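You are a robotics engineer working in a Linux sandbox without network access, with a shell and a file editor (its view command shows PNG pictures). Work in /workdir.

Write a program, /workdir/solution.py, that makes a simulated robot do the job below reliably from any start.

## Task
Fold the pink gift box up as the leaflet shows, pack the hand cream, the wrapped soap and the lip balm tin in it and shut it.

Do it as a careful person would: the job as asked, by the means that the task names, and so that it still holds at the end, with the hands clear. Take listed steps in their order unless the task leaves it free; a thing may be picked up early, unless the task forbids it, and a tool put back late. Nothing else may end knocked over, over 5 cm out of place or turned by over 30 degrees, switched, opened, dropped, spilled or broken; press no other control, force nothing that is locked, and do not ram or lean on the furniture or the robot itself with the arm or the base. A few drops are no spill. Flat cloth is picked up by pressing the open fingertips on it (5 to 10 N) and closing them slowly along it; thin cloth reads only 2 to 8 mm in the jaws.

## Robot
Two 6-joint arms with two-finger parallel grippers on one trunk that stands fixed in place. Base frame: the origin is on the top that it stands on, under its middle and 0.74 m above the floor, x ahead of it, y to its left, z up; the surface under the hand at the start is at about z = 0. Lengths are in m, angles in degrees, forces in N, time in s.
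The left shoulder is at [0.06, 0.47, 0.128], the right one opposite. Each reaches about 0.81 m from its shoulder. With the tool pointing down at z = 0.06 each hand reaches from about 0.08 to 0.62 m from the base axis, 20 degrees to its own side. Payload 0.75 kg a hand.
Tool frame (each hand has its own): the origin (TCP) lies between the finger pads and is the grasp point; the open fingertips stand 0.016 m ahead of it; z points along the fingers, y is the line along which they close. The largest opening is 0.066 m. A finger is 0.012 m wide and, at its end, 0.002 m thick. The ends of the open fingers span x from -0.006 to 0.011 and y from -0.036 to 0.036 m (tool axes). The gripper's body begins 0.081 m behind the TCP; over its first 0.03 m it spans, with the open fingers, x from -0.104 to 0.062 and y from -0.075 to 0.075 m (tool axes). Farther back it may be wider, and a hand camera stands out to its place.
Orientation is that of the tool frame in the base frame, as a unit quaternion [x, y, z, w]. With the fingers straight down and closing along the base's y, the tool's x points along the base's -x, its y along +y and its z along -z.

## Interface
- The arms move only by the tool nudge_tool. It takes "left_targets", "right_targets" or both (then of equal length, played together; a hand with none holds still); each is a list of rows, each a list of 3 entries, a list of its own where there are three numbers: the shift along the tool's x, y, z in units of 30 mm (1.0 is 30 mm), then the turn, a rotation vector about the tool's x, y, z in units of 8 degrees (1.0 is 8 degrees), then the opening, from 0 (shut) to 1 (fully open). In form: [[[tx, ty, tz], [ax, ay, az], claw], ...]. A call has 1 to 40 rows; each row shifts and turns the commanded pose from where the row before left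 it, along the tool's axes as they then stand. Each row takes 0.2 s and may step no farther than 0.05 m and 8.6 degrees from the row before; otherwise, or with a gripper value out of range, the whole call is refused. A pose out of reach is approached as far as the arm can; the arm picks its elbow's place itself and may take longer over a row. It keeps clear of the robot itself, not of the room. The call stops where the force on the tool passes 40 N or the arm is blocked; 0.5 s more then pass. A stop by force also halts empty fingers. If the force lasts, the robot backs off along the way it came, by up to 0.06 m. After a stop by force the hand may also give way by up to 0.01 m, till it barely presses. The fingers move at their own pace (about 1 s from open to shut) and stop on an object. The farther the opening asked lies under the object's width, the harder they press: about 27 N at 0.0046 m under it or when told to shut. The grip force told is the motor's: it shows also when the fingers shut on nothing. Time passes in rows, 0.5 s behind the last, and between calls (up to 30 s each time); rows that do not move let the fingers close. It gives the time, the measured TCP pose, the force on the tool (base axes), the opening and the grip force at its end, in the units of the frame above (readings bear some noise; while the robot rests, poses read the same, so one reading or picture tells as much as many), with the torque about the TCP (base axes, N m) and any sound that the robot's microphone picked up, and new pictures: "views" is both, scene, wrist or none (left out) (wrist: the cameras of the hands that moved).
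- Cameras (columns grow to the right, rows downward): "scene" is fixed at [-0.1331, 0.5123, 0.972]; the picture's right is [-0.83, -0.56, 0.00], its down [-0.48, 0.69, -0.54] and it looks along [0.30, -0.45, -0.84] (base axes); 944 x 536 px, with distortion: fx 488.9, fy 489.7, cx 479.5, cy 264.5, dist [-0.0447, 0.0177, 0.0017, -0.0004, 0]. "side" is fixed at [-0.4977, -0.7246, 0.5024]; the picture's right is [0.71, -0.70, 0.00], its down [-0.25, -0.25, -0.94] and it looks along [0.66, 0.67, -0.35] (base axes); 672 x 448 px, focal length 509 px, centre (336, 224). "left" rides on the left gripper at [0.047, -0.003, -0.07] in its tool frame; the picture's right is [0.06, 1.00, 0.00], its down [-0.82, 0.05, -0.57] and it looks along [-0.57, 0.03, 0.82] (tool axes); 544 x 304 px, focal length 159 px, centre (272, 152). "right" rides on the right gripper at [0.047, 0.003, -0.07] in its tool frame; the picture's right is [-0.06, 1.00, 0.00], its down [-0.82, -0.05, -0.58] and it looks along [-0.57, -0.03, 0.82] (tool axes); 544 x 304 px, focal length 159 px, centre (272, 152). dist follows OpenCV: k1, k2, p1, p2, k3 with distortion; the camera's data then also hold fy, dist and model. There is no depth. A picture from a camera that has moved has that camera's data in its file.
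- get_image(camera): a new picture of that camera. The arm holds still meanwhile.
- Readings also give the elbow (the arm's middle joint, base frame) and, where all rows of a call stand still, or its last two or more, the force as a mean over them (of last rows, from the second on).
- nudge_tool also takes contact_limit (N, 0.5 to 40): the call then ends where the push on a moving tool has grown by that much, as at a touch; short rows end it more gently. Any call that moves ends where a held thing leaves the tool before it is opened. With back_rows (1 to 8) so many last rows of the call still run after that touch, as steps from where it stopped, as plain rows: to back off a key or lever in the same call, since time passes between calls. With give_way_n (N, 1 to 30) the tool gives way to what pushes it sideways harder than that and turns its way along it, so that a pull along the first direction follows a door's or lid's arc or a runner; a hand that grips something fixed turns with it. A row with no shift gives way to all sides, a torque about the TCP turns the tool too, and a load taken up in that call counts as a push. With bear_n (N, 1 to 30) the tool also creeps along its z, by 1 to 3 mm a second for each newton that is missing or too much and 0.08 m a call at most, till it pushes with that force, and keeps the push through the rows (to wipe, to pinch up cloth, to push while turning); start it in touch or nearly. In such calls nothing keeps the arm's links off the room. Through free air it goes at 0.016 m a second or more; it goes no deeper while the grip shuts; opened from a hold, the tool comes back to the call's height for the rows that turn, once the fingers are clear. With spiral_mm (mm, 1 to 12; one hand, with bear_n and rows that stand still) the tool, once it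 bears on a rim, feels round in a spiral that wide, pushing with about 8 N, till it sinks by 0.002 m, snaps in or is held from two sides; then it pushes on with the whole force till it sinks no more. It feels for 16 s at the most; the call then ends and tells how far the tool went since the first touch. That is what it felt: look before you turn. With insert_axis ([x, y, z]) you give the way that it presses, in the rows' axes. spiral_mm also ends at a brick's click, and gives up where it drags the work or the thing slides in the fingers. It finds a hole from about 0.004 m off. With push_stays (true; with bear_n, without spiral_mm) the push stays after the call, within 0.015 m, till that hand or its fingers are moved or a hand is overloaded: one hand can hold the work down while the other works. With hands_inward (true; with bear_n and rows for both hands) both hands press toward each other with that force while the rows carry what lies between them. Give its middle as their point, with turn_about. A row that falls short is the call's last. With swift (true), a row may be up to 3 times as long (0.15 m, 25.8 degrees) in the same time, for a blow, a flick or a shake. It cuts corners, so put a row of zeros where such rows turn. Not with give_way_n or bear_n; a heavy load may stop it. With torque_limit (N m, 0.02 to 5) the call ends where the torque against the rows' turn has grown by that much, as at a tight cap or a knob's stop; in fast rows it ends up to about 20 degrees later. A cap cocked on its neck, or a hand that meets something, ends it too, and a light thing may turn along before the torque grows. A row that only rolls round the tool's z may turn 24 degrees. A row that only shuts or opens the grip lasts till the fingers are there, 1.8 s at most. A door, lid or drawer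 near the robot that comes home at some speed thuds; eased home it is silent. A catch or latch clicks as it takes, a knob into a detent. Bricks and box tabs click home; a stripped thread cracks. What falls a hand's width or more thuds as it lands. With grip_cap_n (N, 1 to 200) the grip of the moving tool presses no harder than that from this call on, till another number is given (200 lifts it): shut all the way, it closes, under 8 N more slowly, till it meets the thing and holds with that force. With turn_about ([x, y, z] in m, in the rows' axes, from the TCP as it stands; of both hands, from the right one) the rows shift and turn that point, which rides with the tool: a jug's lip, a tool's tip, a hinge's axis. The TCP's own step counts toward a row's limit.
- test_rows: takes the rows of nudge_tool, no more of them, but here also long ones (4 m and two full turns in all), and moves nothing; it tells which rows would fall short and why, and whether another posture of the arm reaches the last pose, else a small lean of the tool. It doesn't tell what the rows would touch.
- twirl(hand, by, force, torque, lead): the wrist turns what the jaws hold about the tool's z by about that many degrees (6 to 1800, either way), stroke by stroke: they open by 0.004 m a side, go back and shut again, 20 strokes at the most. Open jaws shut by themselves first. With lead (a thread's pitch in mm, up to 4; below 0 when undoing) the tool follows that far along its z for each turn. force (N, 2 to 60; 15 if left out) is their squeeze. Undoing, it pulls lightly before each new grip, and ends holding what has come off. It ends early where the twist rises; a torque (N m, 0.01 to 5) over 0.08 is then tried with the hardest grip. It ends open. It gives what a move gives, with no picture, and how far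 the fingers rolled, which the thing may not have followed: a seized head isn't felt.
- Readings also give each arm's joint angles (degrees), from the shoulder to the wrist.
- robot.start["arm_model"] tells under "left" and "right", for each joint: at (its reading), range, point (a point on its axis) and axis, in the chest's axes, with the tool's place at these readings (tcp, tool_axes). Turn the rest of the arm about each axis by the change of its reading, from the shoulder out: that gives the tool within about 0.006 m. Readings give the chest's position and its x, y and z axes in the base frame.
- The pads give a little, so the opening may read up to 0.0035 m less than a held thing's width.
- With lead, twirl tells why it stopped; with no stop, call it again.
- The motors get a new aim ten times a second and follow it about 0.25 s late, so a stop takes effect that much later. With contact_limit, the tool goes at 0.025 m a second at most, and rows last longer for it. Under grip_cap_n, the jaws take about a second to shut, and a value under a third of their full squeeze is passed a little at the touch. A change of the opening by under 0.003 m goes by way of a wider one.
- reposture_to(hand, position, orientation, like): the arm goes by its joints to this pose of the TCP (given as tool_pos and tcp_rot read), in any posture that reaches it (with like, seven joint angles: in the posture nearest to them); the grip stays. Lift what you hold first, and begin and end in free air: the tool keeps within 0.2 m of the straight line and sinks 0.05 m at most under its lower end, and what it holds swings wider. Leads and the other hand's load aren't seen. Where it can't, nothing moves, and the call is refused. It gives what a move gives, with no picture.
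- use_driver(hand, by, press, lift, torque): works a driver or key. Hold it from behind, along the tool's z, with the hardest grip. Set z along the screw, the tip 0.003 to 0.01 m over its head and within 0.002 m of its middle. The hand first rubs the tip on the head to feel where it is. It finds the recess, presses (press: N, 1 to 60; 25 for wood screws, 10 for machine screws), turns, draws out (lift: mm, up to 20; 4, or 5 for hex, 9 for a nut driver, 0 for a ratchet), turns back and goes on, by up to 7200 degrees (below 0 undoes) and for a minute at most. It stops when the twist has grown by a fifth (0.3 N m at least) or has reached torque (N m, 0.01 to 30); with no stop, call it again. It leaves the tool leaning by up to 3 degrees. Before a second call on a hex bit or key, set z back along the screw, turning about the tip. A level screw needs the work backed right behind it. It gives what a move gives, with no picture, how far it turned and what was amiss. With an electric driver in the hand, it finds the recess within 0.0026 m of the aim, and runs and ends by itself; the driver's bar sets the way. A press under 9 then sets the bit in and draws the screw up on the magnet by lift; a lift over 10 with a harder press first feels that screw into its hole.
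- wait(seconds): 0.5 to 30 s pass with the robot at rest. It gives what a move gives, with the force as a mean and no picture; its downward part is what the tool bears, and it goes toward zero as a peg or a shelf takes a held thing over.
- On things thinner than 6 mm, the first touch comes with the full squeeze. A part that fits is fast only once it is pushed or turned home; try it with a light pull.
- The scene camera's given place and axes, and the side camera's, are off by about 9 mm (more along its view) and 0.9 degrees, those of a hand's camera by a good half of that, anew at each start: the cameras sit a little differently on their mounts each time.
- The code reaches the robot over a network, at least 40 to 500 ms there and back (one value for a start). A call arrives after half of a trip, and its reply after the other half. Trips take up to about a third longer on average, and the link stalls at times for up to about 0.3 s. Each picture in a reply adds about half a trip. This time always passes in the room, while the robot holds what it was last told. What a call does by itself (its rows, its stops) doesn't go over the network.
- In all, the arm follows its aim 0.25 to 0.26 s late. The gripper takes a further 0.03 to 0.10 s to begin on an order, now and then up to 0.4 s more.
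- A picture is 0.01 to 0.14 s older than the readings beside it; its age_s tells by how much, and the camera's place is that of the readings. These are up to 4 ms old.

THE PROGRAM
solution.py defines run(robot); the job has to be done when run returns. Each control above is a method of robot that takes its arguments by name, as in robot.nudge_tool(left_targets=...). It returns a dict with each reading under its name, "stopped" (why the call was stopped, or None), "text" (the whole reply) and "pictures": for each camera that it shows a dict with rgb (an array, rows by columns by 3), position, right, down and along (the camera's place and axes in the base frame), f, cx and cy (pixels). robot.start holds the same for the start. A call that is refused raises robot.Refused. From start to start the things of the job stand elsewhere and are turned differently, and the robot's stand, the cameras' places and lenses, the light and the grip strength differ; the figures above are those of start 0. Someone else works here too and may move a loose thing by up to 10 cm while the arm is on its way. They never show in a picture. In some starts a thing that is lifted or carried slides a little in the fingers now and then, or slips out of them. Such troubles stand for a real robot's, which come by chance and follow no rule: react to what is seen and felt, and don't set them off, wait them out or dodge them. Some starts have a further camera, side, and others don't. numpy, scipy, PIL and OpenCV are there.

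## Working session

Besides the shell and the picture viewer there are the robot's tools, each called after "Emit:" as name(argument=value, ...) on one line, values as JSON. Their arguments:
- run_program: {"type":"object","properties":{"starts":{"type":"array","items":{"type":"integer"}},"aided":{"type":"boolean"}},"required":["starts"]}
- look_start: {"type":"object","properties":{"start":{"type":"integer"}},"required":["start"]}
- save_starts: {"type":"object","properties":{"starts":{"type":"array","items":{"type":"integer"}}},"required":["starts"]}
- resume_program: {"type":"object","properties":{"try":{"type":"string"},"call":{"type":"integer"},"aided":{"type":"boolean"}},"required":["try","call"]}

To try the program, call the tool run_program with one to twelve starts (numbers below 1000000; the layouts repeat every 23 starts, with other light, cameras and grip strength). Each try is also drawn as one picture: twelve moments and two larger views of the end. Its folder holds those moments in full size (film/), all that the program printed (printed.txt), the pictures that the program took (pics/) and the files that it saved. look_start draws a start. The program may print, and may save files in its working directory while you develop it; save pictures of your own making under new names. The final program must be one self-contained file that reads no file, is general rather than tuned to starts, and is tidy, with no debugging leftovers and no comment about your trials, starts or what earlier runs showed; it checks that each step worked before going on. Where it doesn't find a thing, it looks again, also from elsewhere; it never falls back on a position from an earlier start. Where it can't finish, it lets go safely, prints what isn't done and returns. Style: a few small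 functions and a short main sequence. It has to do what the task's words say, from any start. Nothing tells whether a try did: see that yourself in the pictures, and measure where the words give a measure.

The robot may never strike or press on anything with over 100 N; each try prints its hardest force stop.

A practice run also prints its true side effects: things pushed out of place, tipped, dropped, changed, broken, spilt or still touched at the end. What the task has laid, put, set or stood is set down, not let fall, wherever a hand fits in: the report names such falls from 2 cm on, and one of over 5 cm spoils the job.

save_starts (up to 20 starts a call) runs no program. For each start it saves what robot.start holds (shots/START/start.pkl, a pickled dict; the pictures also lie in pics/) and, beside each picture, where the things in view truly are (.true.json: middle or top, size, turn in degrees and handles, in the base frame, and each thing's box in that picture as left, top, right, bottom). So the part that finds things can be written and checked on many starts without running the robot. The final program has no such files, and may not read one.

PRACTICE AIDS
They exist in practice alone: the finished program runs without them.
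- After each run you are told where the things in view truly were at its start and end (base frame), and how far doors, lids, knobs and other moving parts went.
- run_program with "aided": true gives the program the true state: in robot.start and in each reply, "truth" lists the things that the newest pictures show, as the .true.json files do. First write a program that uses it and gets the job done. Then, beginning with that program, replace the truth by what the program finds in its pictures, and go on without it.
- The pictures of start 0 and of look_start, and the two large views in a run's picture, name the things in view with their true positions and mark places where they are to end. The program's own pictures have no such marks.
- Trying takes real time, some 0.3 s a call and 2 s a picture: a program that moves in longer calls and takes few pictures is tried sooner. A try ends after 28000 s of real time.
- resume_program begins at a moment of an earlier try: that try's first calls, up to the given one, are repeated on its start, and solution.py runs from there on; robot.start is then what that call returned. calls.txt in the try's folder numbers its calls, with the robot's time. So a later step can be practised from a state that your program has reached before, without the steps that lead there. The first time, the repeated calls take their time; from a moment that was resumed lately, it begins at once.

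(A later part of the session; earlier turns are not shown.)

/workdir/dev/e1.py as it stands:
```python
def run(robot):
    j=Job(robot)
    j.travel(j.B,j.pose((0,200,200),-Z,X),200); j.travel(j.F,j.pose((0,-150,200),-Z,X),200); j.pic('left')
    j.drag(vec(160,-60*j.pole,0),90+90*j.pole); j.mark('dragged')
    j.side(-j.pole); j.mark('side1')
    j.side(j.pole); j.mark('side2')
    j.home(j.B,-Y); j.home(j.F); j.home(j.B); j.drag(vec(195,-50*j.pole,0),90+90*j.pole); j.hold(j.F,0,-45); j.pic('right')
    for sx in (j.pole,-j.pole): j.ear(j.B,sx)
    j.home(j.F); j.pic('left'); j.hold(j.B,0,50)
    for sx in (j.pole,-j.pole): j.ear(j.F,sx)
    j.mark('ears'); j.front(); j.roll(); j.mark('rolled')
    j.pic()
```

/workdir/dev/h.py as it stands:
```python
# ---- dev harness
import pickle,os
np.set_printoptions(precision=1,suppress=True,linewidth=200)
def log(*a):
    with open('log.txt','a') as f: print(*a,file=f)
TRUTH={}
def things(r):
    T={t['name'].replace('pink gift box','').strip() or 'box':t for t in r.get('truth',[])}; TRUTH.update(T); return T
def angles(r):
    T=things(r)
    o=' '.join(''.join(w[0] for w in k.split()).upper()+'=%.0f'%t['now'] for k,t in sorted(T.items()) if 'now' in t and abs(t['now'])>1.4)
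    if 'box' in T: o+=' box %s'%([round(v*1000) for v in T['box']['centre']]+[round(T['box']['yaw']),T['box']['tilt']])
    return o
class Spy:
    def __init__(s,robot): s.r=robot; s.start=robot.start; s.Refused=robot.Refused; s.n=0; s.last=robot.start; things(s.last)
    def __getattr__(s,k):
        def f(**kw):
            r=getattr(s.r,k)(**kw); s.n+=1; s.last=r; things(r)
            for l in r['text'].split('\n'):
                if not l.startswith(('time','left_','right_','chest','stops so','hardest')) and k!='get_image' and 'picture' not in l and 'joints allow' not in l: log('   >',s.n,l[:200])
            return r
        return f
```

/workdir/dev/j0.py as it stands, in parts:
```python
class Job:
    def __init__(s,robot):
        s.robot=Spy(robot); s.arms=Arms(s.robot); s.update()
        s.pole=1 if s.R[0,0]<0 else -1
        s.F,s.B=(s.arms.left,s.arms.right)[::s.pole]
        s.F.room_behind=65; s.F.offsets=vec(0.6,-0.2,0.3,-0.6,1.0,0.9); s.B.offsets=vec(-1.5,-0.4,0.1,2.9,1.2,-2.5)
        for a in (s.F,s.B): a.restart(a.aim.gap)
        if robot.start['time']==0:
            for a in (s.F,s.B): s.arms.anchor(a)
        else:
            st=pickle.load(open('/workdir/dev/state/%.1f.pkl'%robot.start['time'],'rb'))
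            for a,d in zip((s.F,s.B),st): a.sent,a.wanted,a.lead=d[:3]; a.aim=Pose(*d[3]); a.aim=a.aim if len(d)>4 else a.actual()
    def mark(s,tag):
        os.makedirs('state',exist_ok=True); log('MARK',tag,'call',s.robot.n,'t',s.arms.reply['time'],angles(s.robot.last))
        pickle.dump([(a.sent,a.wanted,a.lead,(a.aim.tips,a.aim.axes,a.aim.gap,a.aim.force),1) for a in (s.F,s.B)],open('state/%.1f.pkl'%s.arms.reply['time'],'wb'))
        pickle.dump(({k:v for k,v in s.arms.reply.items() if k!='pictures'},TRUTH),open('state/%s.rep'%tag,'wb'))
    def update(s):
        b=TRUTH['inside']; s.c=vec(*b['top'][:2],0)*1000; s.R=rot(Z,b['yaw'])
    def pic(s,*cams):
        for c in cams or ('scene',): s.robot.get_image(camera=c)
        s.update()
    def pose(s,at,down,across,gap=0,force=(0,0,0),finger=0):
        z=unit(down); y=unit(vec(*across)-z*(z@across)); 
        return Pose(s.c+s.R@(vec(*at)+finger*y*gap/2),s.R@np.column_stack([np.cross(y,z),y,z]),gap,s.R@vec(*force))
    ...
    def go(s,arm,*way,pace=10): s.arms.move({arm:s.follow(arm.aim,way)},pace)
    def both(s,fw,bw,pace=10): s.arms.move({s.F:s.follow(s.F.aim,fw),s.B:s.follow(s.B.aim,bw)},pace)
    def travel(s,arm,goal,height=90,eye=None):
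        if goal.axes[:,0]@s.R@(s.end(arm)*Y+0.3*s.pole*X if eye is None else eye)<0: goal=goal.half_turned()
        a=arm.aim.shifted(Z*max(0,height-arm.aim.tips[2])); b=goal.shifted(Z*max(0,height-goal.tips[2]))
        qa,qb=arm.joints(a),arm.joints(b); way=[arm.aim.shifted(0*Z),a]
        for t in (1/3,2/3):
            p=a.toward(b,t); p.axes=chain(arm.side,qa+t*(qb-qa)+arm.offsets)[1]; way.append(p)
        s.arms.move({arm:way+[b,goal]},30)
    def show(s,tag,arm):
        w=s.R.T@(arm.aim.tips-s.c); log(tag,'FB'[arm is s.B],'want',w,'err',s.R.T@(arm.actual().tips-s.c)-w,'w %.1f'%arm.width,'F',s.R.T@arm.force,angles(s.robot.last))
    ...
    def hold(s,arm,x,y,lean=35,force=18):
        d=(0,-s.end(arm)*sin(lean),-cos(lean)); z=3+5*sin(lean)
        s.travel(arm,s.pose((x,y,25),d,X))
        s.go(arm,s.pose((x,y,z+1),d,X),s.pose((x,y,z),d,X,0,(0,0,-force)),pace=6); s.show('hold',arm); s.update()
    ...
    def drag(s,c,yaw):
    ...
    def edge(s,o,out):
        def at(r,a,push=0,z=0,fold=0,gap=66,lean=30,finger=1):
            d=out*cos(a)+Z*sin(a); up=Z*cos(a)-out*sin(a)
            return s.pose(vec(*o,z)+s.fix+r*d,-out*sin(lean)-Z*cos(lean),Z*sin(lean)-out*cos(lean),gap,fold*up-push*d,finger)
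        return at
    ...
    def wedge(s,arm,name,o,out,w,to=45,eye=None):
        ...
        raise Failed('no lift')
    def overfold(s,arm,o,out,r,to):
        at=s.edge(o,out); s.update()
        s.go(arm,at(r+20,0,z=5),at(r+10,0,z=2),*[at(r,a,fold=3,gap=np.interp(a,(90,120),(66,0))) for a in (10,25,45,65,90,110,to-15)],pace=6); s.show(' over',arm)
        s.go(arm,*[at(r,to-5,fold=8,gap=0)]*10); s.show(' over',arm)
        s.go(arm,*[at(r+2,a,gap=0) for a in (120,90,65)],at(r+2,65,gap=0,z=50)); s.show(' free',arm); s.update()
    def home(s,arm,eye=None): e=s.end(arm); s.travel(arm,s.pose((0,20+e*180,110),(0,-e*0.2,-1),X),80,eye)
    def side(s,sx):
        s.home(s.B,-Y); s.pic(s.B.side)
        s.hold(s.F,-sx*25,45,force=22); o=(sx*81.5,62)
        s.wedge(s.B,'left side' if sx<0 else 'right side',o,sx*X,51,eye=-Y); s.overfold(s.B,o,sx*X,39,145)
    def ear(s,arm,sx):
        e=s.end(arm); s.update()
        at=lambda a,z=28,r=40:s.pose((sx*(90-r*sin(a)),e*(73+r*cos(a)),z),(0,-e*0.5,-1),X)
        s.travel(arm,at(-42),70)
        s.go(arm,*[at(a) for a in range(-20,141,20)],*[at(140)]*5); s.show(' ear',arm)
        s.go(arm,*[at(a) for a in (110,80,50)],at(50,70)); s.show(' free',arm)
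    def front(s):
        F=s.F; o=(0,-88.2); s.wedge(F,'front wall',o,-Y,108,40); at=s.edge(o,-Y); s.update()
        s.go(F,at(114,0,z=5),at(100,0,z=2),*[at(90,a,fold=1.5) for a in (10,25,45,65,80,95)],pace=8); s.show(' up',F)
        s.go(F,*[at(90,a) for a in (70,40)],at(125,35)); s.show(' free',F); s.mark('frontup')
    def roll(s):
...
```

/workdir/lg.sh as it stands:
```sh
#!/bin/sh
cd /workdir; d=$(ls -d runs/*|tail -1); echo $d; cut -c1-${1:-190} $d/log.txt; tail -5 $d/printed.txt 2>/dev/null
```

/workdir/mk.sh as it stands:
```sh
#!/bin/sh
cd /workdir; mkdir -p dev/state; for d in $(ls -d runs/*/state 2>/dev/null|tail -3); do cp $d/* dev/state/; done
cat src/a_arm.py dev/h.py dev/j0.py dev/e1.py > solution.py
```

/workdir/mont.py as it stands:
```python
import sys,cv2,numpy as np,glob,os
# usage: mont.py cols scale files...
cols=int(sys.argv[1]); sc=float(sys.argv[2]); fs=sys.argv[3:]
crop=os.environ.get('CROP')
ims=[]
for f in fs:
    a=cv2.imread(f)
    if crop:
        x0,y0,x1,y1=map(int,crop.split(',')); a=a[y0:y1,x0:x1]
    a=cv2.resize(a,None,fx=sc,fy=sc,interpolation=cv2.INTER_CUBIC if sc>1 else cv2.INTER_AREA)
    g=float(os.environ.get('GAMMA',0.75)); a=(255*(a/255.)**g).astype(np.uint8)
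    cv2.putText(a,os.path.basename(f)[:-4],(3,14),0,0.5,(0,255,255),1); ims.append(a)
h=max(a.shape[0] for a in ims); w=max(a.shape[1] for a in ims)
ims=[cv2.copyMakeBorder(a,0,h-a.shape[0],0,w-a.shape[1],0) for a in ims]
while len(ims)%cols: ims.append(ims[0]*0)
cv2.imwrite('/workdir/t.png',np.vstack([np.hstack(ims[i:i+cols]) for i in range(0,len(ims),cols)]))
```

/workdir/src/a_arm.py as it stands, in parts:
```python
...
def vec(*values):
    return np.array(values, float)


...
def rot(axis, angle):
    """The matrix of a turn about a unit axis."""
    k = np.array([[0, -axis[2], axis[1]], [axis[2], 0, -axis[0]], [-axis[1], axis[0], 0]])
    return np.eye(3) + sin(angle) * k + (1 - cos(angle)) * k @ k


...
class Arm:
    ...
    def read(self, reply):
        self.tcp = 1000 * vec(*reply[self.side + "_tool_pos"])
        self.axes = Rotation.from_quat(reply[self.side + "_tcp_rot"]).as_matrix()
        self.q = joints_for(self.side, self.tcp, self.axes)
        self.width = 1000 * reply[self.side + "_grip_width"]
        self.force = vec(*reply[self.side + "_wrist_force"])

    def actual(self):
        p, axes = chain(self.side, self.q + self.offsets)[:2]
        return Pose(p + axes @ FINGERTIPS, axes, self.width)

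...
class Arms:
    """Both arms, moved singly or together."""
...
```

View /workdir/start0/pics/000_scene.png

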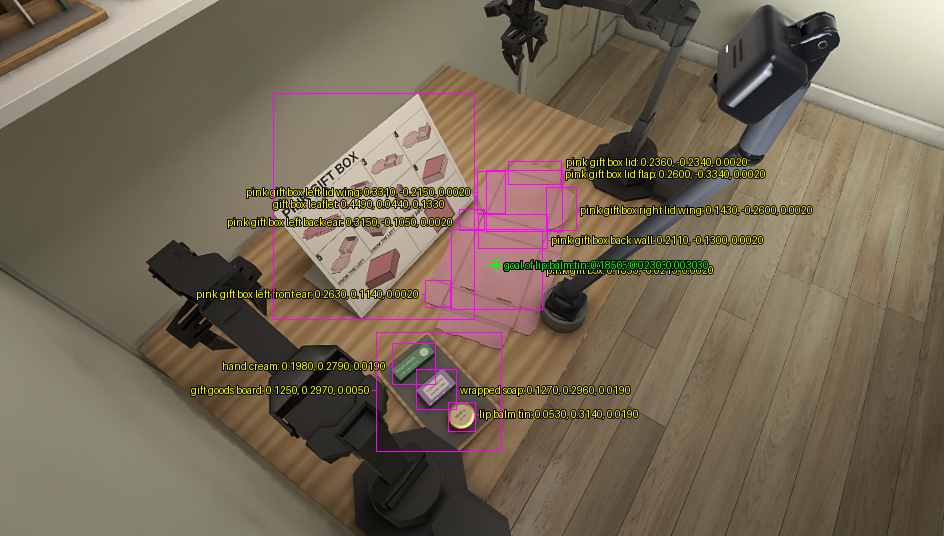

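View /workdir/runs/035_start5/film.png

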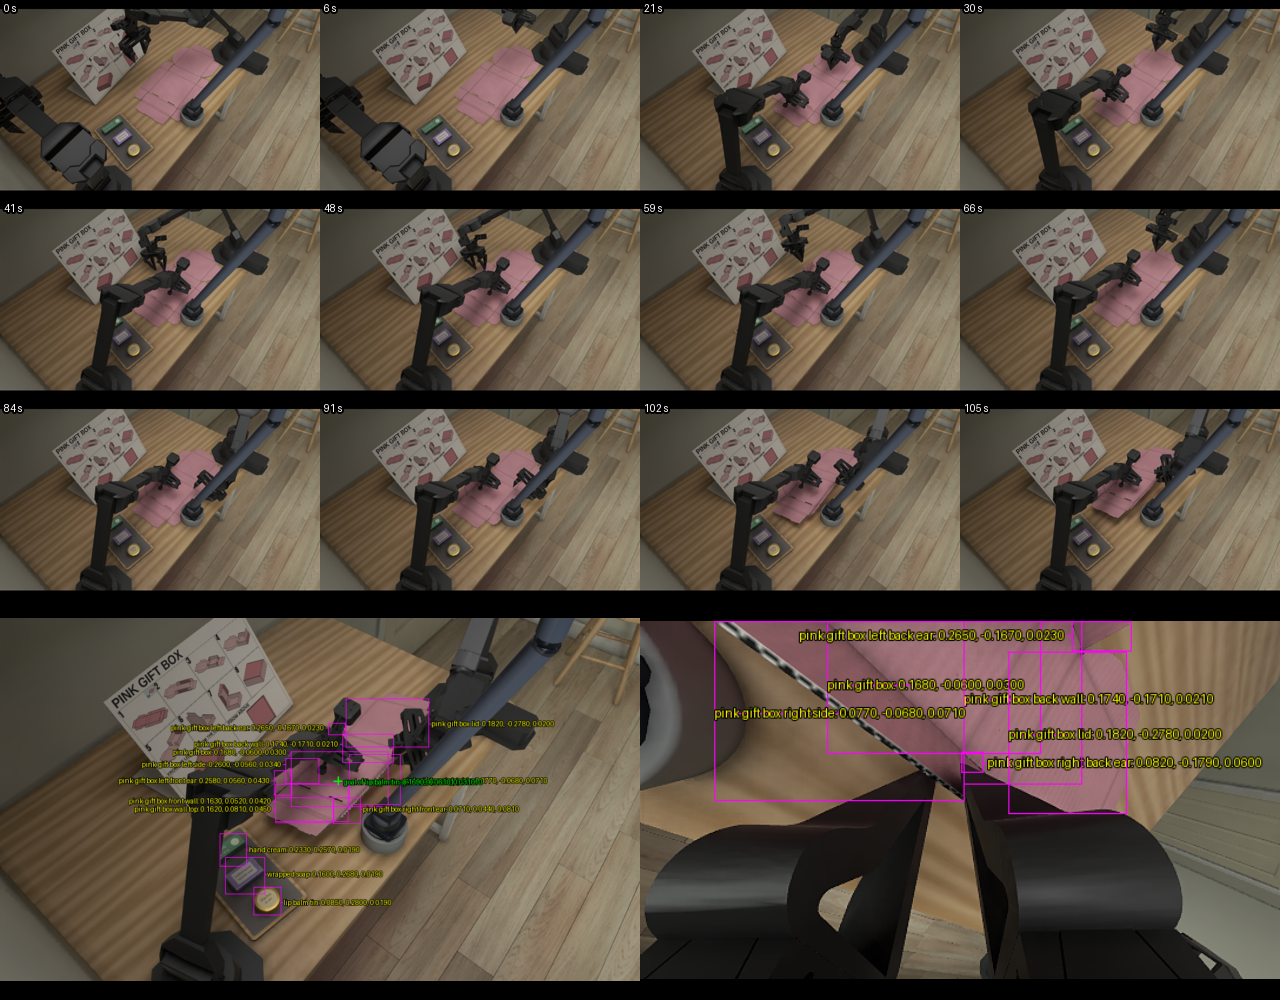

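```bash
cd /workdir; python - <<'E'
s=open('dev/j0.py').read()
a=s.index('    def overfold'); b=s.index('    def home')
s=s[:a]+'''    def overfold(s,arm,o,out,r,to):
        e=s.edge(o,out); s.update()
        at=lambda r,a,**k:e(r,a,gap=np.interp(a,(45,110),(66,30)),lean=np.interp(a,(60,120),(30,48)),**k)
        s.go(arm,at(r+20,0,z=5),at(r+10,0,z=1),*[at(r,a,fold=3) for a in (10,25,45,65,90,110,to-15)],pace=6); s.show(' over',arm)
        s.go(arm,*[at(r,to-5,fold=8)]*5); s.show(' over',arm)
        s.go(arm,*[at(r+2,a) for a in (120,90,65)],at(r+2,65,z=50)); s.show(' free',arm); s.update()
'''+s[b:]
open('dev/j0.py','w').write(s)
s=open('dev/e1.py').read()
s='''def run(robot):
    j=Job(robot)
    def dragged():
        j.travel(j.B,j.pose((0,200,200),-Z,X),200); j.travel(j.F,j.pose((0,-150,200),-Z,X),200); j.pic('left')
        j.drag(vec(160,-60*j.pole,0),90+90*j.pole)
    def side1(): j.side(-j.pole)
    def side2(): j.side(j.pole)
    def backears():
        j.home(j.B,-Y); j.home(j.F); j.home(j.B); j.drag(vec(195,-50*j.pole,0),90+90*j.pole); j.hold(j.F,0,-45); j.pic('right')
        for sx in (j.pole,-j.pole): j.ear(j.B,sx)
    def ears():
        j.home(j.F); j.pic('left'); j.hold(j.B,0,50)
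        for sx in (j.pole,-j.pole): j.ear(j.F,sx)
    def frontup(): j.front()
    def rolled(): j.roll()
    steps=[dragged,side1,side2,backears,ears,frontup,rolled]
    names=[f.__name__ for f in steps]
    for f in steps[names.index(j.done)+1 if j.done else 0:]: f(); j.mark(f.__name__)
    j.pic()
'''
open('dev/e1.py','w').write(s)
s=open('dev/j0.py').read()
s=s.replace("; s.mark('frontup')","")
s=s.replace("        if robot.start['time']==0:\n","        s.done=None\n        if robot.start['time']==0:\n")
s=s.replace("a.aim=a.aim if len(d)>4 else a.actual()","s.done,s.robot.n,T=d[4]\n            for k,v in T.items(): TRUTH.setdefault(k,v)\n            s.update()")
s=s.replace("a.aim.gap,a.aim.force),1)","a.aim.gap,a.aim.force),(tag,s.robot.n,TRUTH))")
s=s.replace("s.arms=Arms(s.robot); s.update()\n","s.arms=Arms(s.robot)\n        if robot.start['time']:\n            for k,v in pickle.load(open('/workdir/dev/state/%.1f.pkl'%robot.start['time'],'rb'))[0][4][2].items(): TRUTH.setdefault(k,v)\n        s.update()\n")
open('dev/j0.py','w').write(s)
E
./mk.sh; python dry.py 5
```

```text
NEAR {'leaflet': -8} run:360>side1:348>side:323>wedge:303>travel:275
NEAR {'leaflet': -20} run:360>side1:348>side:323>wedge:307
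NEAR {'leaflet': -7} run:360>side1:348>side:323>wedge:308>braced:285
NEAR {'leaflet': -12} run:360>side1:348>side:323>wedge:310>braced:285
NEAR {'leaflet': -15} run:360>side1:348>side:323>wedge:311>braced:285
NEAR {'hands': 17, 'leaflet': -17} run:360>side1:348>side:323>overfold:316
NEAR {'hands': 18} run:360>side1:348>side:323>overfold:317
NEAR {'hands': 20} run:360>side1:348>side:323>overfold:318
NEAR {'hands': 9} run:360>side2:349>side:323>wedge:303>travel:275
NEAR {'hands': 16} run:360>side2:349>side:323>wedge:310>braced:285
NEAR {'hands': 16} run:360>side2:349>side:323>wedge:311>braced:285
NEAR {'hands': 9} run:360>side2:349>side:323>overfold:316
NEAR {'hands': 14} run:360>side2:349>side:323>overfold:317
NEAR {'hands': 10} run:360>side2:349>side:323>overfold:318
NEAR {'hands': 20} run:360>backears:352>ear:328
NEAR {'pole': -10} run:360>ears:355>ear:327>travel:275
NEAR {'pole': -4} run:360>ears:355>ear:328
NEAR {'hands': 19} run:360>rolled:357>roll:339
dry ok 94 calls 236 s
```

Emit:
run_program(starts=[5], aided=true)

```text
start 5: the program crashed; ended at 158 s after 52 calls; force stops 1, the hardest at 40 N; side effects: gift left back ear is still touched; picture: runs/036_start5/film.png
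truly, at the start (base frame, m): pink gift box middle [0.166, -0.078, 0.002], turned -175.0 degrees; hand cream middle [0.233, 0.257, 0.019], turned -99.0 degrees; pink gift box inside top [0.166, -0.079, 0.003], turned -175.0 degrees; wrapped soap middle [0.16, 0.268, 0.019], turned -99.0 degrees; lip balm tin middle [0.085, 0.28, 0.019], turned -99.0 degrees; pink gift box left front ear middle [0.264, 0.043, 0.002], turned to -0.0 degrees (shut 90.0, open 0.0); pink gift box left side middle [0.273, -0.069, 0.002], turned to -0.0 degrees (shut 90.0, open 0.0); gift box leaflet middle [0.501, 0.029, 0.133], turned -83.0 degrees; pink gift box front wall middle [0.157, 0.034, 0.002], turned to -0.0 degrees (shut 90.0, open 0.0); pink gift box wall top middle [0.155, 0.063, 0.002], turned to -0.0 degrees (shut 90.0, open 0.0); pink gift box inner wall middle [0.153, 0.091, 0.002], turned to -0.0 degrees (shut 90.0, open 0.0); pink gift box left back ear middle [0.282, -0.181, 0.002], turned to 0.0 degrees (shut 90.0, open 0.0); pink gift box back wall middle [0.175, -0.19, 0.002], turned to -0.0 degrees (shut 90.0, open 0.0); pink gift box right front ear middle [0.05, 0.026, 0.002], turned to -0.0 degrees (shut 90.0, open 0.0); pink gift box right side middle [0.059, -0.086, 0.002], turned to -0.0 degrees (shut 90.0, open 0.0); gift goods board middle [0.158, 0.268, 0.005], turned -99.0 degrees
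truly, at the end (base frame, m): pink gift box middle [0.162, -0.041, 0.002], turned -178.0 degrees; hand cream middle [0.233, 0.257, 0.019], turned -99.0 degrees; pink gift box inside top [0.162, -0.043, 0.003], turned -178.0 degrees; wrapped soap middle [0.16, 0.268, 0.019], turned -99.0 degrees; lip balm tin middle [0.085, 0.28, 0.019], turned -99.0 degrees; pink gift box left back ear middle [0.244, -0.149, 0.027], turned to 11.6 degrees (shut 90.0, open 0.0); pink gift box front wall middle [0.158, 0.071, 0.002], turned to 0.9 degrees (shut 90.0, open 0.0); pink gift box left side middle [0.245, -0.037, 0.027], turned to 86.4 degrees (shut 90.0, open 0.0); pink gift box left front ear middle [0.241, 0.075, 0.027], turned to -1.1 degrees (shut 90.0, open 0.0); pink gift box wall top middle [0.157, 0.1, 0.002], turned to 0.4 degrees (shut 90.0, open 0.0); pink gift box back wall middle [0.167, -0.153, 0.002], turned to 0.0 degrees (shut 90.0, open 0.0); pink gift box inner wall middle [0.156, 0.129, 0.003], turned to -0.0 degrees (shut 90.0, open 0.0); pink gift box right side middle [0.056, -0.045, 0.009], turned to 15.8 degrees (shut 90.0, open 0.0); pink gift box left lid wing middle [0.268, -0.259, 0.002], turned to 0.3 degrees (shut 90.0, open 0.0); pink gift box right front ear middle [0.052, 0.067, 0.009], turned to 1.0 degrees (shut 90.0, open 0.0); pink gift box lid middle [0.171, -0.26, 0.002], turned to -0.0 degrees (shut 90.0, open 0.0)
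truly, parts that move: pink gift box left front ear turns from 90 (shut) to 0 (open) degrees: -0 at the start, -12.4 to -0 on the way, -1.1 at the end; pink gift box left side turns from 90 (shut) to 0 (open) degrees: -0 at the start, -0 to 140.8 on the way, 86.4 at the end; pink gift box front wall turns from 90 (shut) to 0 (open) degrees: -0 at the start, -0 to 1 on the way, 0.9 at the end; pink gift box wall top turns from 90 (shut) to 0 (open) degrees: -0 at the start, -0 to 0.4 on the way, 0.4 at the end; pink gift box inner wall turns from 90 (shut) to 0 (open) degrees: -0 at the start, -0 to -0 on the way, -0 at the end; pink gift box left back ear turns from 90 (shut) to 0 (open) degrees: 0 at the start, -12.4 to 11.9 on the way, 11.6 at the end; pink gift box back wall turns from 90 (shut) to 0 (open) degrees: -0 at the start, -0.1 to 0.1 on the way, 0 at the end; pink gift box right front ear turns from 90 (shut) to 0 (open) degrees: -0 at the start, -2.8 to 1 on the way, 1 at the end
Traceback (most recent call last):
  File "solution.py", line 360, in run
    for f in steps[names.index(j.done)+1 if j.done else 0:]: f(); j.mark(f.__name__)
                                                             ~^^
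  File "solution.py", line 352, in backears
    for sx in (j.pole,-j.pole): j.ear(j.B,sx)
                                ~~~~~^^^^^^^^
  File "solution.py", line 328, in ear
    s.go(arm,*[at(a) for a in range(-20,141,20)],*[at(140)]*5); s.show(' ear',arm)
    ~~~~^^^^^^^^^^^^^^^^^^^^^^^^^^^^^^^^^^^^^^^^^^^^^^^^^^^^^^
  File "solution.py", line 267, in go
    def go(s,arm,*way,pace=10): s.arms.move({arm:s.follow(arm.aim,way)},pace)
                                ~~~~~~~~~~~^^^^^^^^^^^^^^^^^^^^^^^^^^^^^^^^^^
  File "solution.py", line 196, in move
    self.send(rows)
    ~~~~~~~~~^^^^^^
  File "solution.py", line 209, in send
    raise Stopped(cut)
<run_path>.Stopped: stopped in row 17 (right hand): the force on the tool passed its limit at 40 N (the readings are from after the stop); the commanded pose is now the measured one
```

```bash
cd /workdir; ./lg.sh
```

```text
runs/036_start5
drag F want [   0. -110.    4.] err [ 0.3 -0.5  2. ] w 0.0 F [ 0.8  1.1 14.2]  box [166, -78, 2, -175, 0]
drag B want [ -0. 170.   4.] err [-0.6  1.   1. ] w 0.0 F [ 1.8  6.7 19.3]  box [166, -78, 2, -175, 0]
drag F want [  -0. -110.    4.] err [ 2.  -0.7  2. ] w 0.0 F [1.3 3.3 3.8]  box [160, -61, 2, -179, 0]
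drag B want [ -0. 170.   4.] err [-3.8  2.1  0.9] w 0.0 F [-4.1  8.4 14.3]  box [160, -61, 2, -179, 0]
drag F want [  -1. -113.   40.] err [-0.3 -0.5 -0.7] w 0.0 F [-0.  -0.1 -2.5]  box [161, -61, 2, -179, 0]
MARK dragged call 10 t 23.0  box [161, -61, 2, -179, 0]
hold F want [25.  45.   5.9] err [0.7 0.1 3.4] w 0.0 F [-2.7 11.3 21.4]  box [160, -61, 2, -179, 0]
 in B want [-102.9   62.    18.5] err [-0.  -0.   1.4] w 65.9 F [-13.4  -3.1   4. ]  box [160, -60, 2, -179, 0]
  fix [-0.  0.  3.]
 lift B want [-88.3  62.   54.9] err [ 8.6 -1.7 -2.2] w 65.8 F [-2.7 -2.4 -1.1] LS=8 box [160, -60, 2, -179, 0]
 free B want [-113.    62.    30.1] err [-1.8 -0.4 -0.3] w 65.8 F [2.2 2.2 0.7] LS=8 box [160, -59, 2, -179, 0]
 over B want [-46.4  62.   44.1] err [-1.5 -1.   1.1] w 29.9 F [-4.6 -2.4  2.6] LS=129 box [160, -59, 2, -179, 0]
 over B want [-41.6  62.   39.3] err [-0.5 -0.5  0.8] w 29.4 F [-7.9 -0.4  8.8] LBE=-12 LFE=-12 LS=141 box [160, -59, 1, -179, 0]
 free B want [-75.4  62.  104.5] err [-1.4 -0.5 -0.4] w 54.8 F [-1.7  0.1 -1.1] LS=74 box [160, -58, 2, -179, 0]
MARK side1 call 22 t 57.9 LS=74 box [160, -58, 2, -179, 0]
hold F want [-25.   45.    5.9] err [ 0.7 -0.3  2.8] w 0.0 F [-1.6  8.  20.9] LS=74 box [160, -58, 2, -179, 0]
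 in B want [102.9  62.   17.5] err [0.4 0.7 1.3] w 65.9 F [12.5 -1.9  3.4] LS=74 box [159, -56, 2, -179, 0]
  fix [0.4 0.  2. ]
 lift B want [88.7 62.  53.9] err [-7.   1.6 -0.3] w 65.0 F [ 0.5 -0.5 -1.2] LS=74 RS=9 box [159, -56, 1, -179, 0]
 free B want [113.4  62.   29.1] err [ 0.  -0.1  0. ] w 65.0 F [ 0.3 -0.9  1.2] LS=74 RS=9 box [159, -56, 1, -179, 0]
 over B want [46.8 62.  43.1] err [ 26.5   3.7 -15. ] w 34.2 F [24.1  4.2 -9.6] LS=74 RFE=-3 RS=36 box [173, -53, 2, -174, 0]
 over B want [42.  62.  38.3] err [ 21.    3.9 -15.9] w 34.3 F [24.3  0.7 -9.5] LS=74 RFE=-3 RS=36 box [174, -53, 2, -173, 0]
 free B want [ 75.8  62.  103.5] err [ 0.4 -0.1 -0.9] w 55.0 F [-0.3  0.2 -1.6] LS=74 RS=16 box [171, -54, 1, -174, 0]
MARK side2 call 35 t 98.5 LS=74 RS=16 box [171, -54, 1, -174, 0]
drag F want [  -0. -110.    4.] err [1.  0.3 2.2] w 0.0 F [-0.9  1.8 10.5]  box [168, -55, 2, -174, 0]
drag B want [  0. 170.   4.] err [-0.5 -0.3  1.4] w 0.1 F [-2.8  1.5 22.2]  box [168, -55, 2, -174, 0]
drag F want [  -0. -110.    4.] err [7.5 1.  2. ] w 0.0 F [ 6.3 -3.8 10. ]  box [178, -52, 2, -176, 0]
drag B want [ -0. 170.   4.] err [1.2 1.1 1.2] w 0.1 F [ 3.5  7.4 14. ]  box [178, -52, 2, -176, 0]
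drag F want [ -22.8 -110.7   40. ] err [-1.9 -1.1  0.6] w 0.0 F [-1.1 -0.4 -2.3] LS=74 box [180, -51, 2, -176, 0]
hold F want [  0.  -45.    5.9] err [ 0.  -0.6  2.4] w 0.0 F [-2.5  9.1 19.6] LS=74 RS=16 box [180, -51, 2, -176, 0]
 ear B want [64.3 42.4 28. ] err [-0.7 -1.4 -0.5] w 0.1 F [1.3 1.5 1.3] LS=74 RS=16 box [180, -50, 2, -176, 0]
 free B want [59.4 98.7 70. ] err [-0.1  0.2 -1. ] w 0.1 F [-0.6  0.4 -2.5] LS=74 RS=16 box [180, -50, 2, -176, 0]
   > 52 stopped in row 17 (right hand): the force on the tool passed its limit at 40 N (the readings are from after the stop); the commanded pose is now the measured one
    self.send(rows)
    ~~~~~~~~~^^^^^^
  File "solution.py", line 209, in send
    raise Stopped(cut)
<run_path>.Stopped: stopped in row 17 (right hand): the force on the tool passed its limit at 40 N (the readings are from after the stop); the commanded pose is now the measured one
```

```bash
cd /workdir; ls runs/036_start5/film runs/036_start5/pics; CROP=330,90,800,480 python mont.py 3 1 $(ls runs/036_start5/film/*.png | sed -n 6,11p)
```

```text
runs/036_start5/film:
00_0s.png
01_14s.png
02_30s.png
03_41s.png
04_55s.png
05_67s.png
06_82s.png
07_96s.png
08_116s.png
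09_129s.png
10_148s.png
11_158s.png

runs/036_start5/pics:
000_left.json
000_left.png
000_right.json
000_right.png
000_scene.json
000_scene.png
000_side.json
000_side.png
006_left.json
006_left.png
016_right.json
016_right.png
033_right.json
033_right.png
066_right.json
066_right.png
```

View /workdir/t.png

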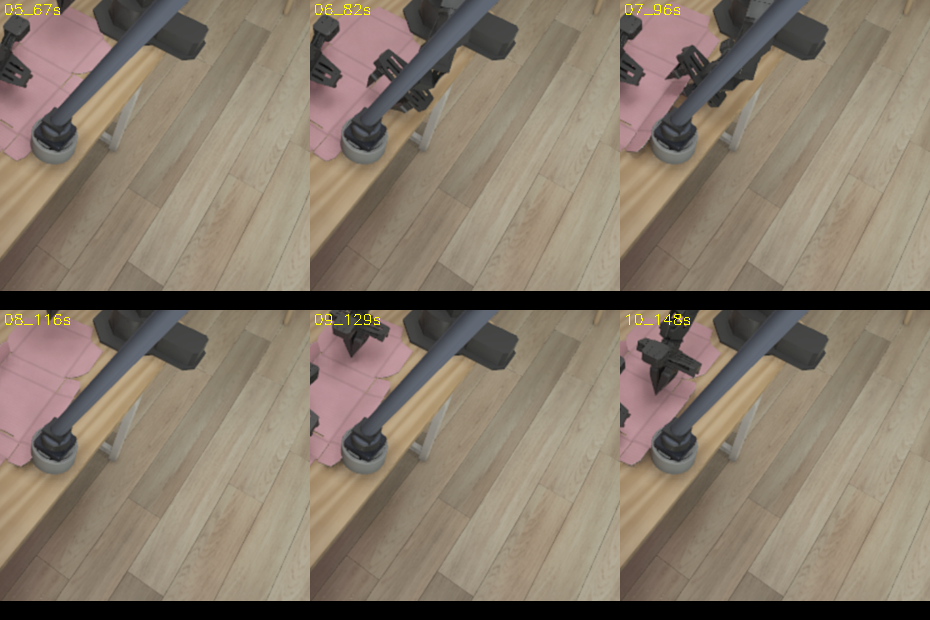

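```bash
cd /workdir; cp dev/e1.py dev/e1_full.py; cat > dev/e6.py <<'E'
def run(robot):
    j=s=Job(robot); sx=1; arm=s.B
    s.home(s.B,-Y); s.pic(s.B.side)
    s.hold(s.F,-sx*25,45,force=22); o=(sx*81.5,62); out=sx*X
    s.wedge(s.B,'right side',o,sx*X,51,eye=-Y); s.mark('wedged')
    e=s.edge(o,out); s.update(); r=39
    at=lambda r,a,**k:e(r,a,gap=np.interp(a,(45,110),(66,30)),lean=np.interp(a,(60,120),(30,48)),**k)
    s.go(arm,at(r+20,0,z=5),at(r+10,0,z=1)); s.show('pre',arm); s.pic('right')
    for a in (10,25,35,45,65,90):
        s.go(arm,at(r,a,fold=3),pace=6); s.show(' over%d'%a,arm); s.pic('right')
E
./mk.sh; cat src/a_arm.py dev/h.py dev/j0.py dev/e6.py > solution.py
```

```text
(no output)
```

Emit:
resume_program(try="036_start5", call=22, aided=true)

```text
start 5: the program ran to its end; ended at 101 s after 24 calls; force stops 0; side effects: gift is still touched; gift right side is still touched; gift right front ear is still touched; picture: runs/037_start5/film.png
truly, at the start (base frame, m): pink gift box middle [0.166, -0.078, 0.002], turned -175.0 degrees; hand cream middle [0.233, 0.257, 0.019], turned -99.0 degrees; pink gift box inside top [0.166, -0.079, 0.003], turned -175.0 degrees; wrapped soap middle [0.16, 0.268, 0.019], turned -99.0 degrees; lip balm tin middle [0.085, 0.28, 0.019], turned -99.0 degrees; pink gift box left front ear middle [0.264, 0.043, 0.002], turned to -0.0 degrees (shut 90.0, open 0.0); pink gift box left side middle [0.273, -0.069, 0.002], turned to -0.0 degrees (shut 90.0, open 0.0); gift box leaflet middle [0.501, 0.029, 0.133], turned -83.0 degrees; pink gift box front wall middle [0.157, 0.034, 0.002], turned to -0.0 degrees (shut 90.0, open 0.0); pink gift box wall top middle [0.155, 0.063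, 0.002], turned to -0.0 degrees (shut 90.0, open 0.0); pink gift box inner wall middle [0.153, 0.091, 0.002], turned to -0.0 degrees (shut 90.0, open 0.0); pink gift box left back ear middle [0.282, -0.181, 0.002], turned to 0.0 degrees (shut 90.0, open 0.0); pink gift box back wall middle [0.175, -0.19, 0.002], turned to -0.0 degrees (shut 90.0, open 0.0); pink gift box right front ear middle [0.05, 0.026, 0.002], turned to -0.0 degrees (shut 90.0, open 0.0); pink gift box right side middle [0.059, -0.086, 0.002], turned to -0.0 degrees (shut 90.0, open 0.0); gift goods board middle [0.158, 0.268, 0.005], turned -99.0 degrees
truly, at the end (base frame, m): pink gift box middle [0.169, -0.054, 0.002], turned -175.0 degrees; hand cream middle [0.233, 0.257, 0.019], turned -99.0 degrees; pink gift box inside top [0.17, -0.055, 0.003], turned -175.0 degrees; wrapped soap middle [0.16, 0.268, 0.019], turned -99.0 degrees; lip balm tin middle [0.085, 0.28, 0.019], turned -99.0 degrees; pink gift box right back ear middle [0.078, -0.174, 0.018], turned to 0.1 degrees (shut 90.0, open 0.0); pink gift box left side middle [0.257, -0.045, 0.027], turned to 74.3 degrees (shut 90.0, open 0.0); pink gift box right side middle [0.068, -0.063, 0.017], turned to 36.6 degrees (shut 90.0, open 0.0); pink gift box back wall middle [0.18, -0.166, 0.002], turned to -0.4 degrees (shut 90.0, open 0.0); pink gift box left back ear middle [0.268, -0.157, 0.027], turned to -0.4 degrees (shut 90.0, open 0.0); pink gift box front wall middle [0.159, 0.058, 0.002], turned to 1.1 degrees (shut 90.0, open 0.0); pink gift box right lid wing middle [0.094, -0.284, 0.002], turned to 0.2 degrees (shut 90.0, open 0.0); pink gift box left front ear middle [0.247, 0.067, 0.026], turned to -0.4 degrees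 (shut 90.0, open 0.0); pink gift box right front ear middle [0.057, 0.049, 0.016], turned to -2.5 degrees (shut 90.0, open 0.0); pink gift box lid middle [0.19, -0.272, 0.002], turned to -0.1 degrees (shut 90.0, open 0.0); pink gift box wall top middle [0.156, 0.087, 0.002], turned to 0.2 degrees (shut 90.0, open 0.0)
truly, parts that move: pink gift box left front ear turns from 90 (shut) to 0 (open) degrees: -0 at the start, -12.4 to -0 on the way, -0.4 at the end; pink gift box left side turns from 90 (shut) to 0 (open) degrees: -0 at the start, -0 to 140.8 on the way, 74.3 at the end; pink gift box front wall turns from 90 (shut) to 0 (open) degrees: -0 at the start, -0 to 1.1 on the way, 1.1 at the end; pink gift box wall top turns from 90 (shut) to 0 (open) degrees: -0 at the start, -0 to 0.2 on the way, 0.2 at the end; pink gift box inner wall turns from 90 (shut) to 0 (open) degrees: -0 at the start, -0 to -0 on the way, -0 at the end; pink gift box left back ear turns from 90 (shut) to 0 (open) degrees: 0 at the start, -12.4 to 0.1 on the way, -0.4 at the end; pink gift box back wall turns from 90 (shut) to 0 (open) degrees: -0 at the start, -0.6 to 0.1 on the way, -0.4 at the end; pink gift box right front ear turns from 90 (shut) to 0 (open) degrees: -0 at the start, -2.5 to -0 on the way, -2.5 at the end
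```

```bash
cd /workdir; ./lg.sh; d=$(ls -d runs/*|tail -1); CROP=100,0,444,240 python mont.py 3 1.3 $(ls $d/pics/*right.png | tail -6)
```

```text
runs/037_start5
hold F want [-25.   45.    5.9] err [ 0.6 -0.2  2.8] w 0.1 F [-3.3 10.2 22. ] LS=74 box [160, -58, 2, -179, 0]
 in B want [102.9  62.   17.5] err [0.5 1.  1.1] w 66.2 F [13.4 -3.1  3.5] LS=74 box [159, -56, 2, -179, 0]
  fix [0.5 0.  2. ]
 lift B want [88.7 62.  53.9] err [-7.3  2.3 -1.6] w 65.2 F [ 0.2 -0.2 -2.7] LS=74 RS=9 box [159, -56, 1, -179, 0]
 free B want [113.5  62.   29.1] err [-0.1 -0.3 -0.2] w 65.2 F [-0.4  0.3  0.5] LS=74 RS=9 box [159, -56, 1, -179, 0]
MARK wedged call 32 t 89.4 LS=74 RS=9 box [159, -56, 1, -179, 0]
pre B want [102.4  62.   19.5] err [ 0.5 -0.2 -0.8] w 64.9 F [2.3 0.5 6.6] LS=74 RS=9 box [159, -56, 1, -179, 0]
 over10 B want [91.8 62.  25.3] err [ 3.1 -1.5 -1.1] w 66.0 F [ 5.9 -3.  -1.5] LS=74 RS=18 box [159, -56, 2, -179, 0]
 over25 B want [88.7 62.  35. ] err [ 2.4 -1.1 -2.3] w 65.9 F [ 2.6 -0.8 -5.5] LS=74 RS=29 box [159, -56, 2, -179, 0]
 over35 B want [85.3 62.  40.9] err [ 3.6 -0.1 -4.9] w 66.1 F [ 4.8 -1.5 -9.6] LS=74 RS=33 box [160, -56, 2, -179, 0]
 over45 B want [81.  62.  46.1] err [ 7.1  1.  -9.4] w 66.1 F [  8.9  -2.  -14.5] LS=74 RS=34 box [160, -56, 2, -179, 0]
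 over65 B want [75.  62.  51.7] err [ 12.8   3.2 -14.5] w 58.3 F [ 12.1  -2.1 -28. ] LS=74 RFE=-2 RS=37 box [162, -56, 2, -178, 0]
 over90 B want [66. 62. 54.] err [ 19.7   4.6 -16.8] w 45.0 F [ 18.9  -1.4 -18. ] LS=74 RFE=-2 RS=36 box [169, -54, 2, -175, 0]
```

View /workdir/t.png

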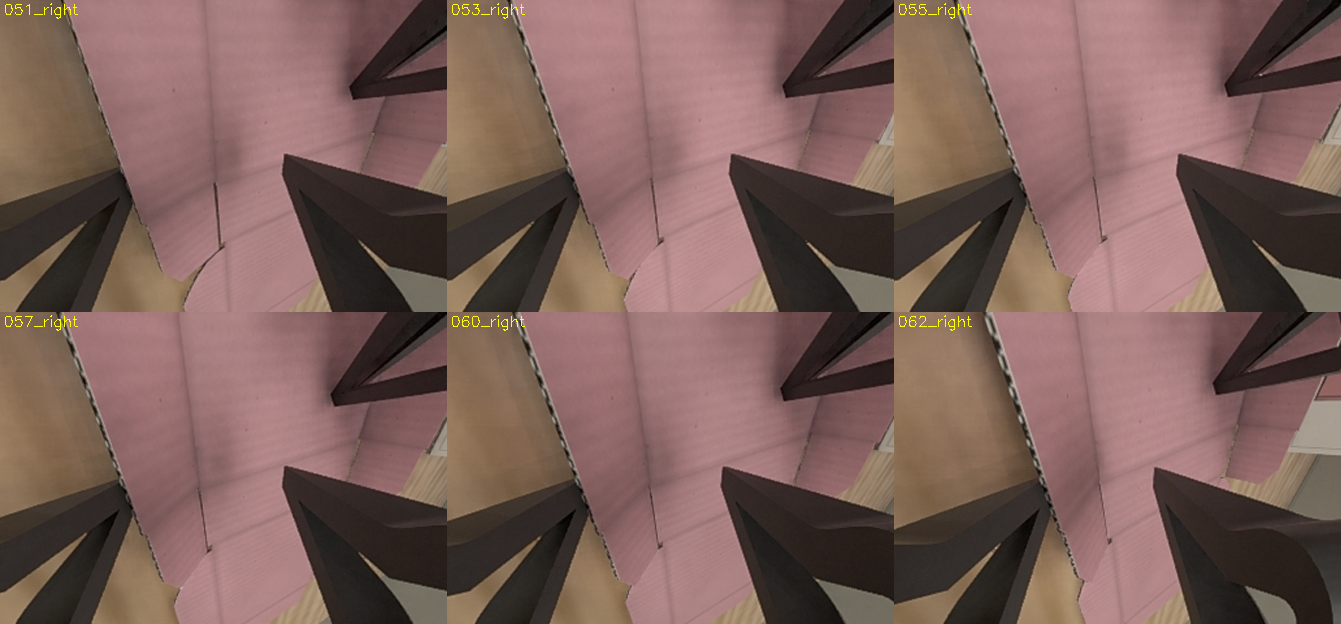

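```bash
cd /workdir; cat > dev/e6.py <<'E'
def run(robot):
    j=s=Job(robot)
    def drag(c,yaw,gap,f,lean,across):
        P=lambda z,f:[s.pose((0,y,z),(0,-lean*np.sign(y),-1),across,gap,(0,0,-f)) for y in (-110,170)]
        for a,p in zip((s.F,s.B),P(25,0)): s.travel(a,p,40)
        s.both(*zip(P(5,0),P(4,f)),pace=6); s.update()
        loc=lambda:[s.R.T@(a.actual().tips-s.c) for a in (s.F,s.B)]
        l0=loc()
        c0,y0=s.c,np.degrees(np.arctan2(s.R[1,0],s.R[0,0])); dy=(yaw-y0+180)%360-180; W=[]
        for t in np.linspace(0,1,5)[1:]:
            s.c,s.R=c0+t*(c-c0),rot(Z,y0+t*dy); W.append(P(4,f))
        s.both(*zip(*W),pace=6); s.update(); l1=loc()
        log('gap',gap,'f',f,'lean',lean,'move',(c-c0)[:2],'slip',(l1[0]-l0[0])[:2],(l1[1]-l0[1])[:2],'miss',(s.c-c)[:2],s.F.force,s.B.force)
        s.both(*zip(P(5,0),P(25,0)),pace=8); s.update()
    for gap,f,lean in ((0,8,.25),(0,3,.25),(30,8,.25),(30,3,.25),(30,5,0.05),(0,5,0.05)):
        for x in (200,160): drag(vec(x,-60,0),180,gap,f,lean,X)
E
cat src/a_arm.py dev/h.py dev/j0.py dev/e6.py > solution.py
```

```text
(no output)
```

Emit:
resume_program(try="036_start5", call=10, aided=true)

```text
start 5: the program ran to its end; ended at 140 s after 60 calls; force stops 0; side effects: none; picture: runs/038_start5/film.png
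truly, at the start (base frame, m): pink gift box middle [0.166, -0.078, 0.002], turned -175.0 degrees; hand cream middle [0.233, 0.257, 0.019], turned -99.0 degrees; pink gift box inside top [0.166, -0.079, 0.003], turned -175.0 degrees; wrapped soap middle [0.16, 0.268, 0.019], turned -99.0 degrees; lip balm tin middle [0.085, 0.28, 0.019], turned -99.0 degrees; pink gift box left front ear middle [0.264, 0.043, 0.002], turned to -0.0 degrees (shut 90.0, open 0.0); pink gift box left side middle [0.273, -0.069, 0.002], turned to -0.0 degrees (shut 90.0, open 0.0); gift box leaflet middle [0.501, 0.029, 0.133], turned -83.0 degrees; pink gift box front wall middle [0.157, 0.034, 0.002], turned to -0.0 degrees (shut 90.0, open 0.0); pink gift box wall top middle [0.155, 0.063, 0.002], turned to -0.0 degrees (shut 90.0, open 0.0); pink gift box inner wall middle [0.153, 0.091, 0.002], turned to -0.0 degrees (shut 90.0, open 0.0); pink gift box left back ear middle [0.282, -0.181, 0.002], turned to 0.0 degrees (shut 90.0, open 0.0); pink gift box back wall middle [0.175, -0.19, 0.002], turned to -0.0 degrees (shut 90.0, open 0.0); pink gift box right front ear middle [0.05, 0.026, 0.002], turned to -0.0 degrees (shut 90.0, open 0.0); pink gift box right side middle [0.059, -0.086, 0.002], turned to -0.0 degrees (shut 90.0, open 0.0); gift goods board middle [0.158, 0.268, 0.005], turned -99.0 degrees
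truly, at the end (base frame, m): pink gift box middle [0.171, -0.057, 0.002], turned -179.0 degrees; hand cream middle [0.233, 0.257, 0.019], turned -99.0 degrees; pink gift box inside top [0.171, -0.059, 0.003], turned -179.0 degrees; wrapped soap middle [0.16, 0.268, 0.019], turned -99.0 degrees; lip balm tin middle [0.085, 0.28, 0.019], turned -99.0 degrees; pink gift box front wall middle [0.17, 0.055, 0.002], turned to -0.0 degrees (shut 90.0, open 0.0); pink gift box wall top middle [0.17, 0.084, 0.002], turned to 0.4 degrees (shut 90.0, open 0.0); pink gift box lid middle [0.173, -0.276, 0.002], turned to 0.0 degrees (shut 90.0, open 0.0); pink gift box back wall middle [0.172, -0.169, 0.002], turned to -0.0 degrees (shut 90.0, open 0.0); pink gift box inner wall middle [0.169, 0.113, 0.002], turned to -0.0 degrees (shut 90.0, open 0.0); pink gift box left lid wing middle [0.27, -0.279, 0.002], turned to 0.3 degrees (shut 90.0, open 0.0); pink gift box right front ear middle [0.063, 0.054, 0.002], turned to 0.0 degrees (shut 90.0, open 0.0); pink gift box left front ear middle [0.277, 0.057, 0.002], turned to 0.0 degrees (shut 90.0, open 0.0); pink gift box right lid wing middle [0.077, -0.281, 0.002], turned to 0.3 degrees (shut 90.0, open 0.0); pink gift box left back ear middle [0.279, -0.168, 0.002], turned to 0.0 degrees (shut 90.0, open 0.0); pink gift box right back ear middle [0.065, -0.17, 0.002], turned to 0.0 degrees (shut 90.0, open 0.0)
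truly, parts that move: pink gift box left front ear turns from 90 (shut) to 0 (open) degrees: -0 at the start, -0 to -0 on the way, 0 at the end; pink gift box left side turns from 90 (shut) to 0 (open) degrees: -0 at the start, -0 to -0 on the way, -0 at the end; pink gift box front wall turns from 90 (shut) to 0 (open) degrees: -0 at the start, -0.1 to -0 on the way, -0 at the end; pink gift box wall top turns from 90 (shut) to 0 (open) degrees: -0 at the start, -0 to 0.4 on the way, 0.4 at the end; pink gift box inner wall turns from 90 (shut) to 0 (open) degrees: -0 at the start, -0 to -0 on the way, -0 at the end; pink gift box left back ear turns from 90 (shut) to 0 (open) degrees: 0 at the start, 0 to 0 on the way, 0 at the end; pink gift box back wall turns from 90 (shut) to 0 (open) degrees: -0 at the start, -0.1 to -0 on the way, -0 at the end; pink gift box right front ear turns from 90 (shut) to 0 (open) degrees: -0 at the start, -0 to -0 on the way, 0 at the end
```

```bash
cd /workdir; ./lg.sh; cat leaf.py; python leaf.py
```

```text
runs/038_start5
gap 0 f 8 lean 0.25 move [39.  3.] slip [-2.5  0.5] [-3.5  0.8] miss [-8.  1.] [-5.8  5.7 10.1] [-7.5 -5.3 15.7]
gap 0 f 8 lean 0.25 move [-33.  -1.] slip [ 0.6 -0.1] [10.1  2.9] miss [9. 3.] [ 2.9 -1.7  3.4] [3.8 1.9 5.8]
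gap 0 f 3 lean 0.25 move [30. -5.] slip [-3.9  1.8] [-2.   0.4] miss [-7.  1.] [-3.8  2.4  5.3] [-4.8 -0.7  6.6]
gap 0 f 3 lean 0.25 move [-33.  -2.] slip [4.8 1. ] [11.4  1.3] miss [10.  1.] [ 3.  -2.2  1.6] [3.3 1.5 4. ]
gap 30 f 8 lean 0.25 move [29. -1.] slip [-0.7  0.6] [-2.   1.1] miss [-6.  1.] [-6.4  4.8 11.9] [-6.2 -4.  13.3]
gap 30 f 8 lean 0.25 move [-34.  -1.] slip [ 5.3 -0.8] [8.5 1.8] miss [10.  2.] [ 2.7 -3.2  3.8] [3.8 1.5 5.7]
gap 30 f 3 lean 0.25 move [29. -4.] slip [-2.7  2.2] [-7.4 -0.1] miss [-8.  1.] [-2.8  2.4  6.2] [-3.5 -1.5  3.4]
gap 30 f 3 lean 0.25 move [-31.  -1.] slip [6.7 0. ] [12.4  0.4] miss [11.  1.] [ 2.7 -3.7  2.3] [2.9 2.3 2.4]
gap 30 f 5 lean 0.05 move [26. -2.] slip [-2.3  0.3] [-5.  -0.4] miss [-5.  1.] [-3.2  3.1  3.1] [-3.7 -1.3  4.6]
gap 30 f 5 lean 0.05 move [-35.  -1.] slip [ 7.5 -0.2] [13.4  2.3] miss [12.  1.] [ 1.8 -2.9  0.6] [2.6 2.  2. ]
gap 0 f 5 lean 0.05 move [27. -1.] slip [-1.9  0.1] [-0.4  0.6] miss [-5.  1.] [-3.1  2.4  4.4] [-3.1 -0.6  3.9]
gap 0 f 5 lean 0.05 move [-35.  -1.] slip [6.1 0.2] [11.1  1.6] miss [11.  1.] [ 1.6 -3.3  2.1] [2.5 2.5 2.3]
import cv2,numpy as np
# super-resolve the leaflet from many starts
ref=cv2.imread('shots/13/pics/000_scene.png')
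cv2.imwrite('t.png',cv2.resize(ref[50:330,170:490],None,fx=4,fy=4,interpolation=cv2.INTER_CUBIC))
```

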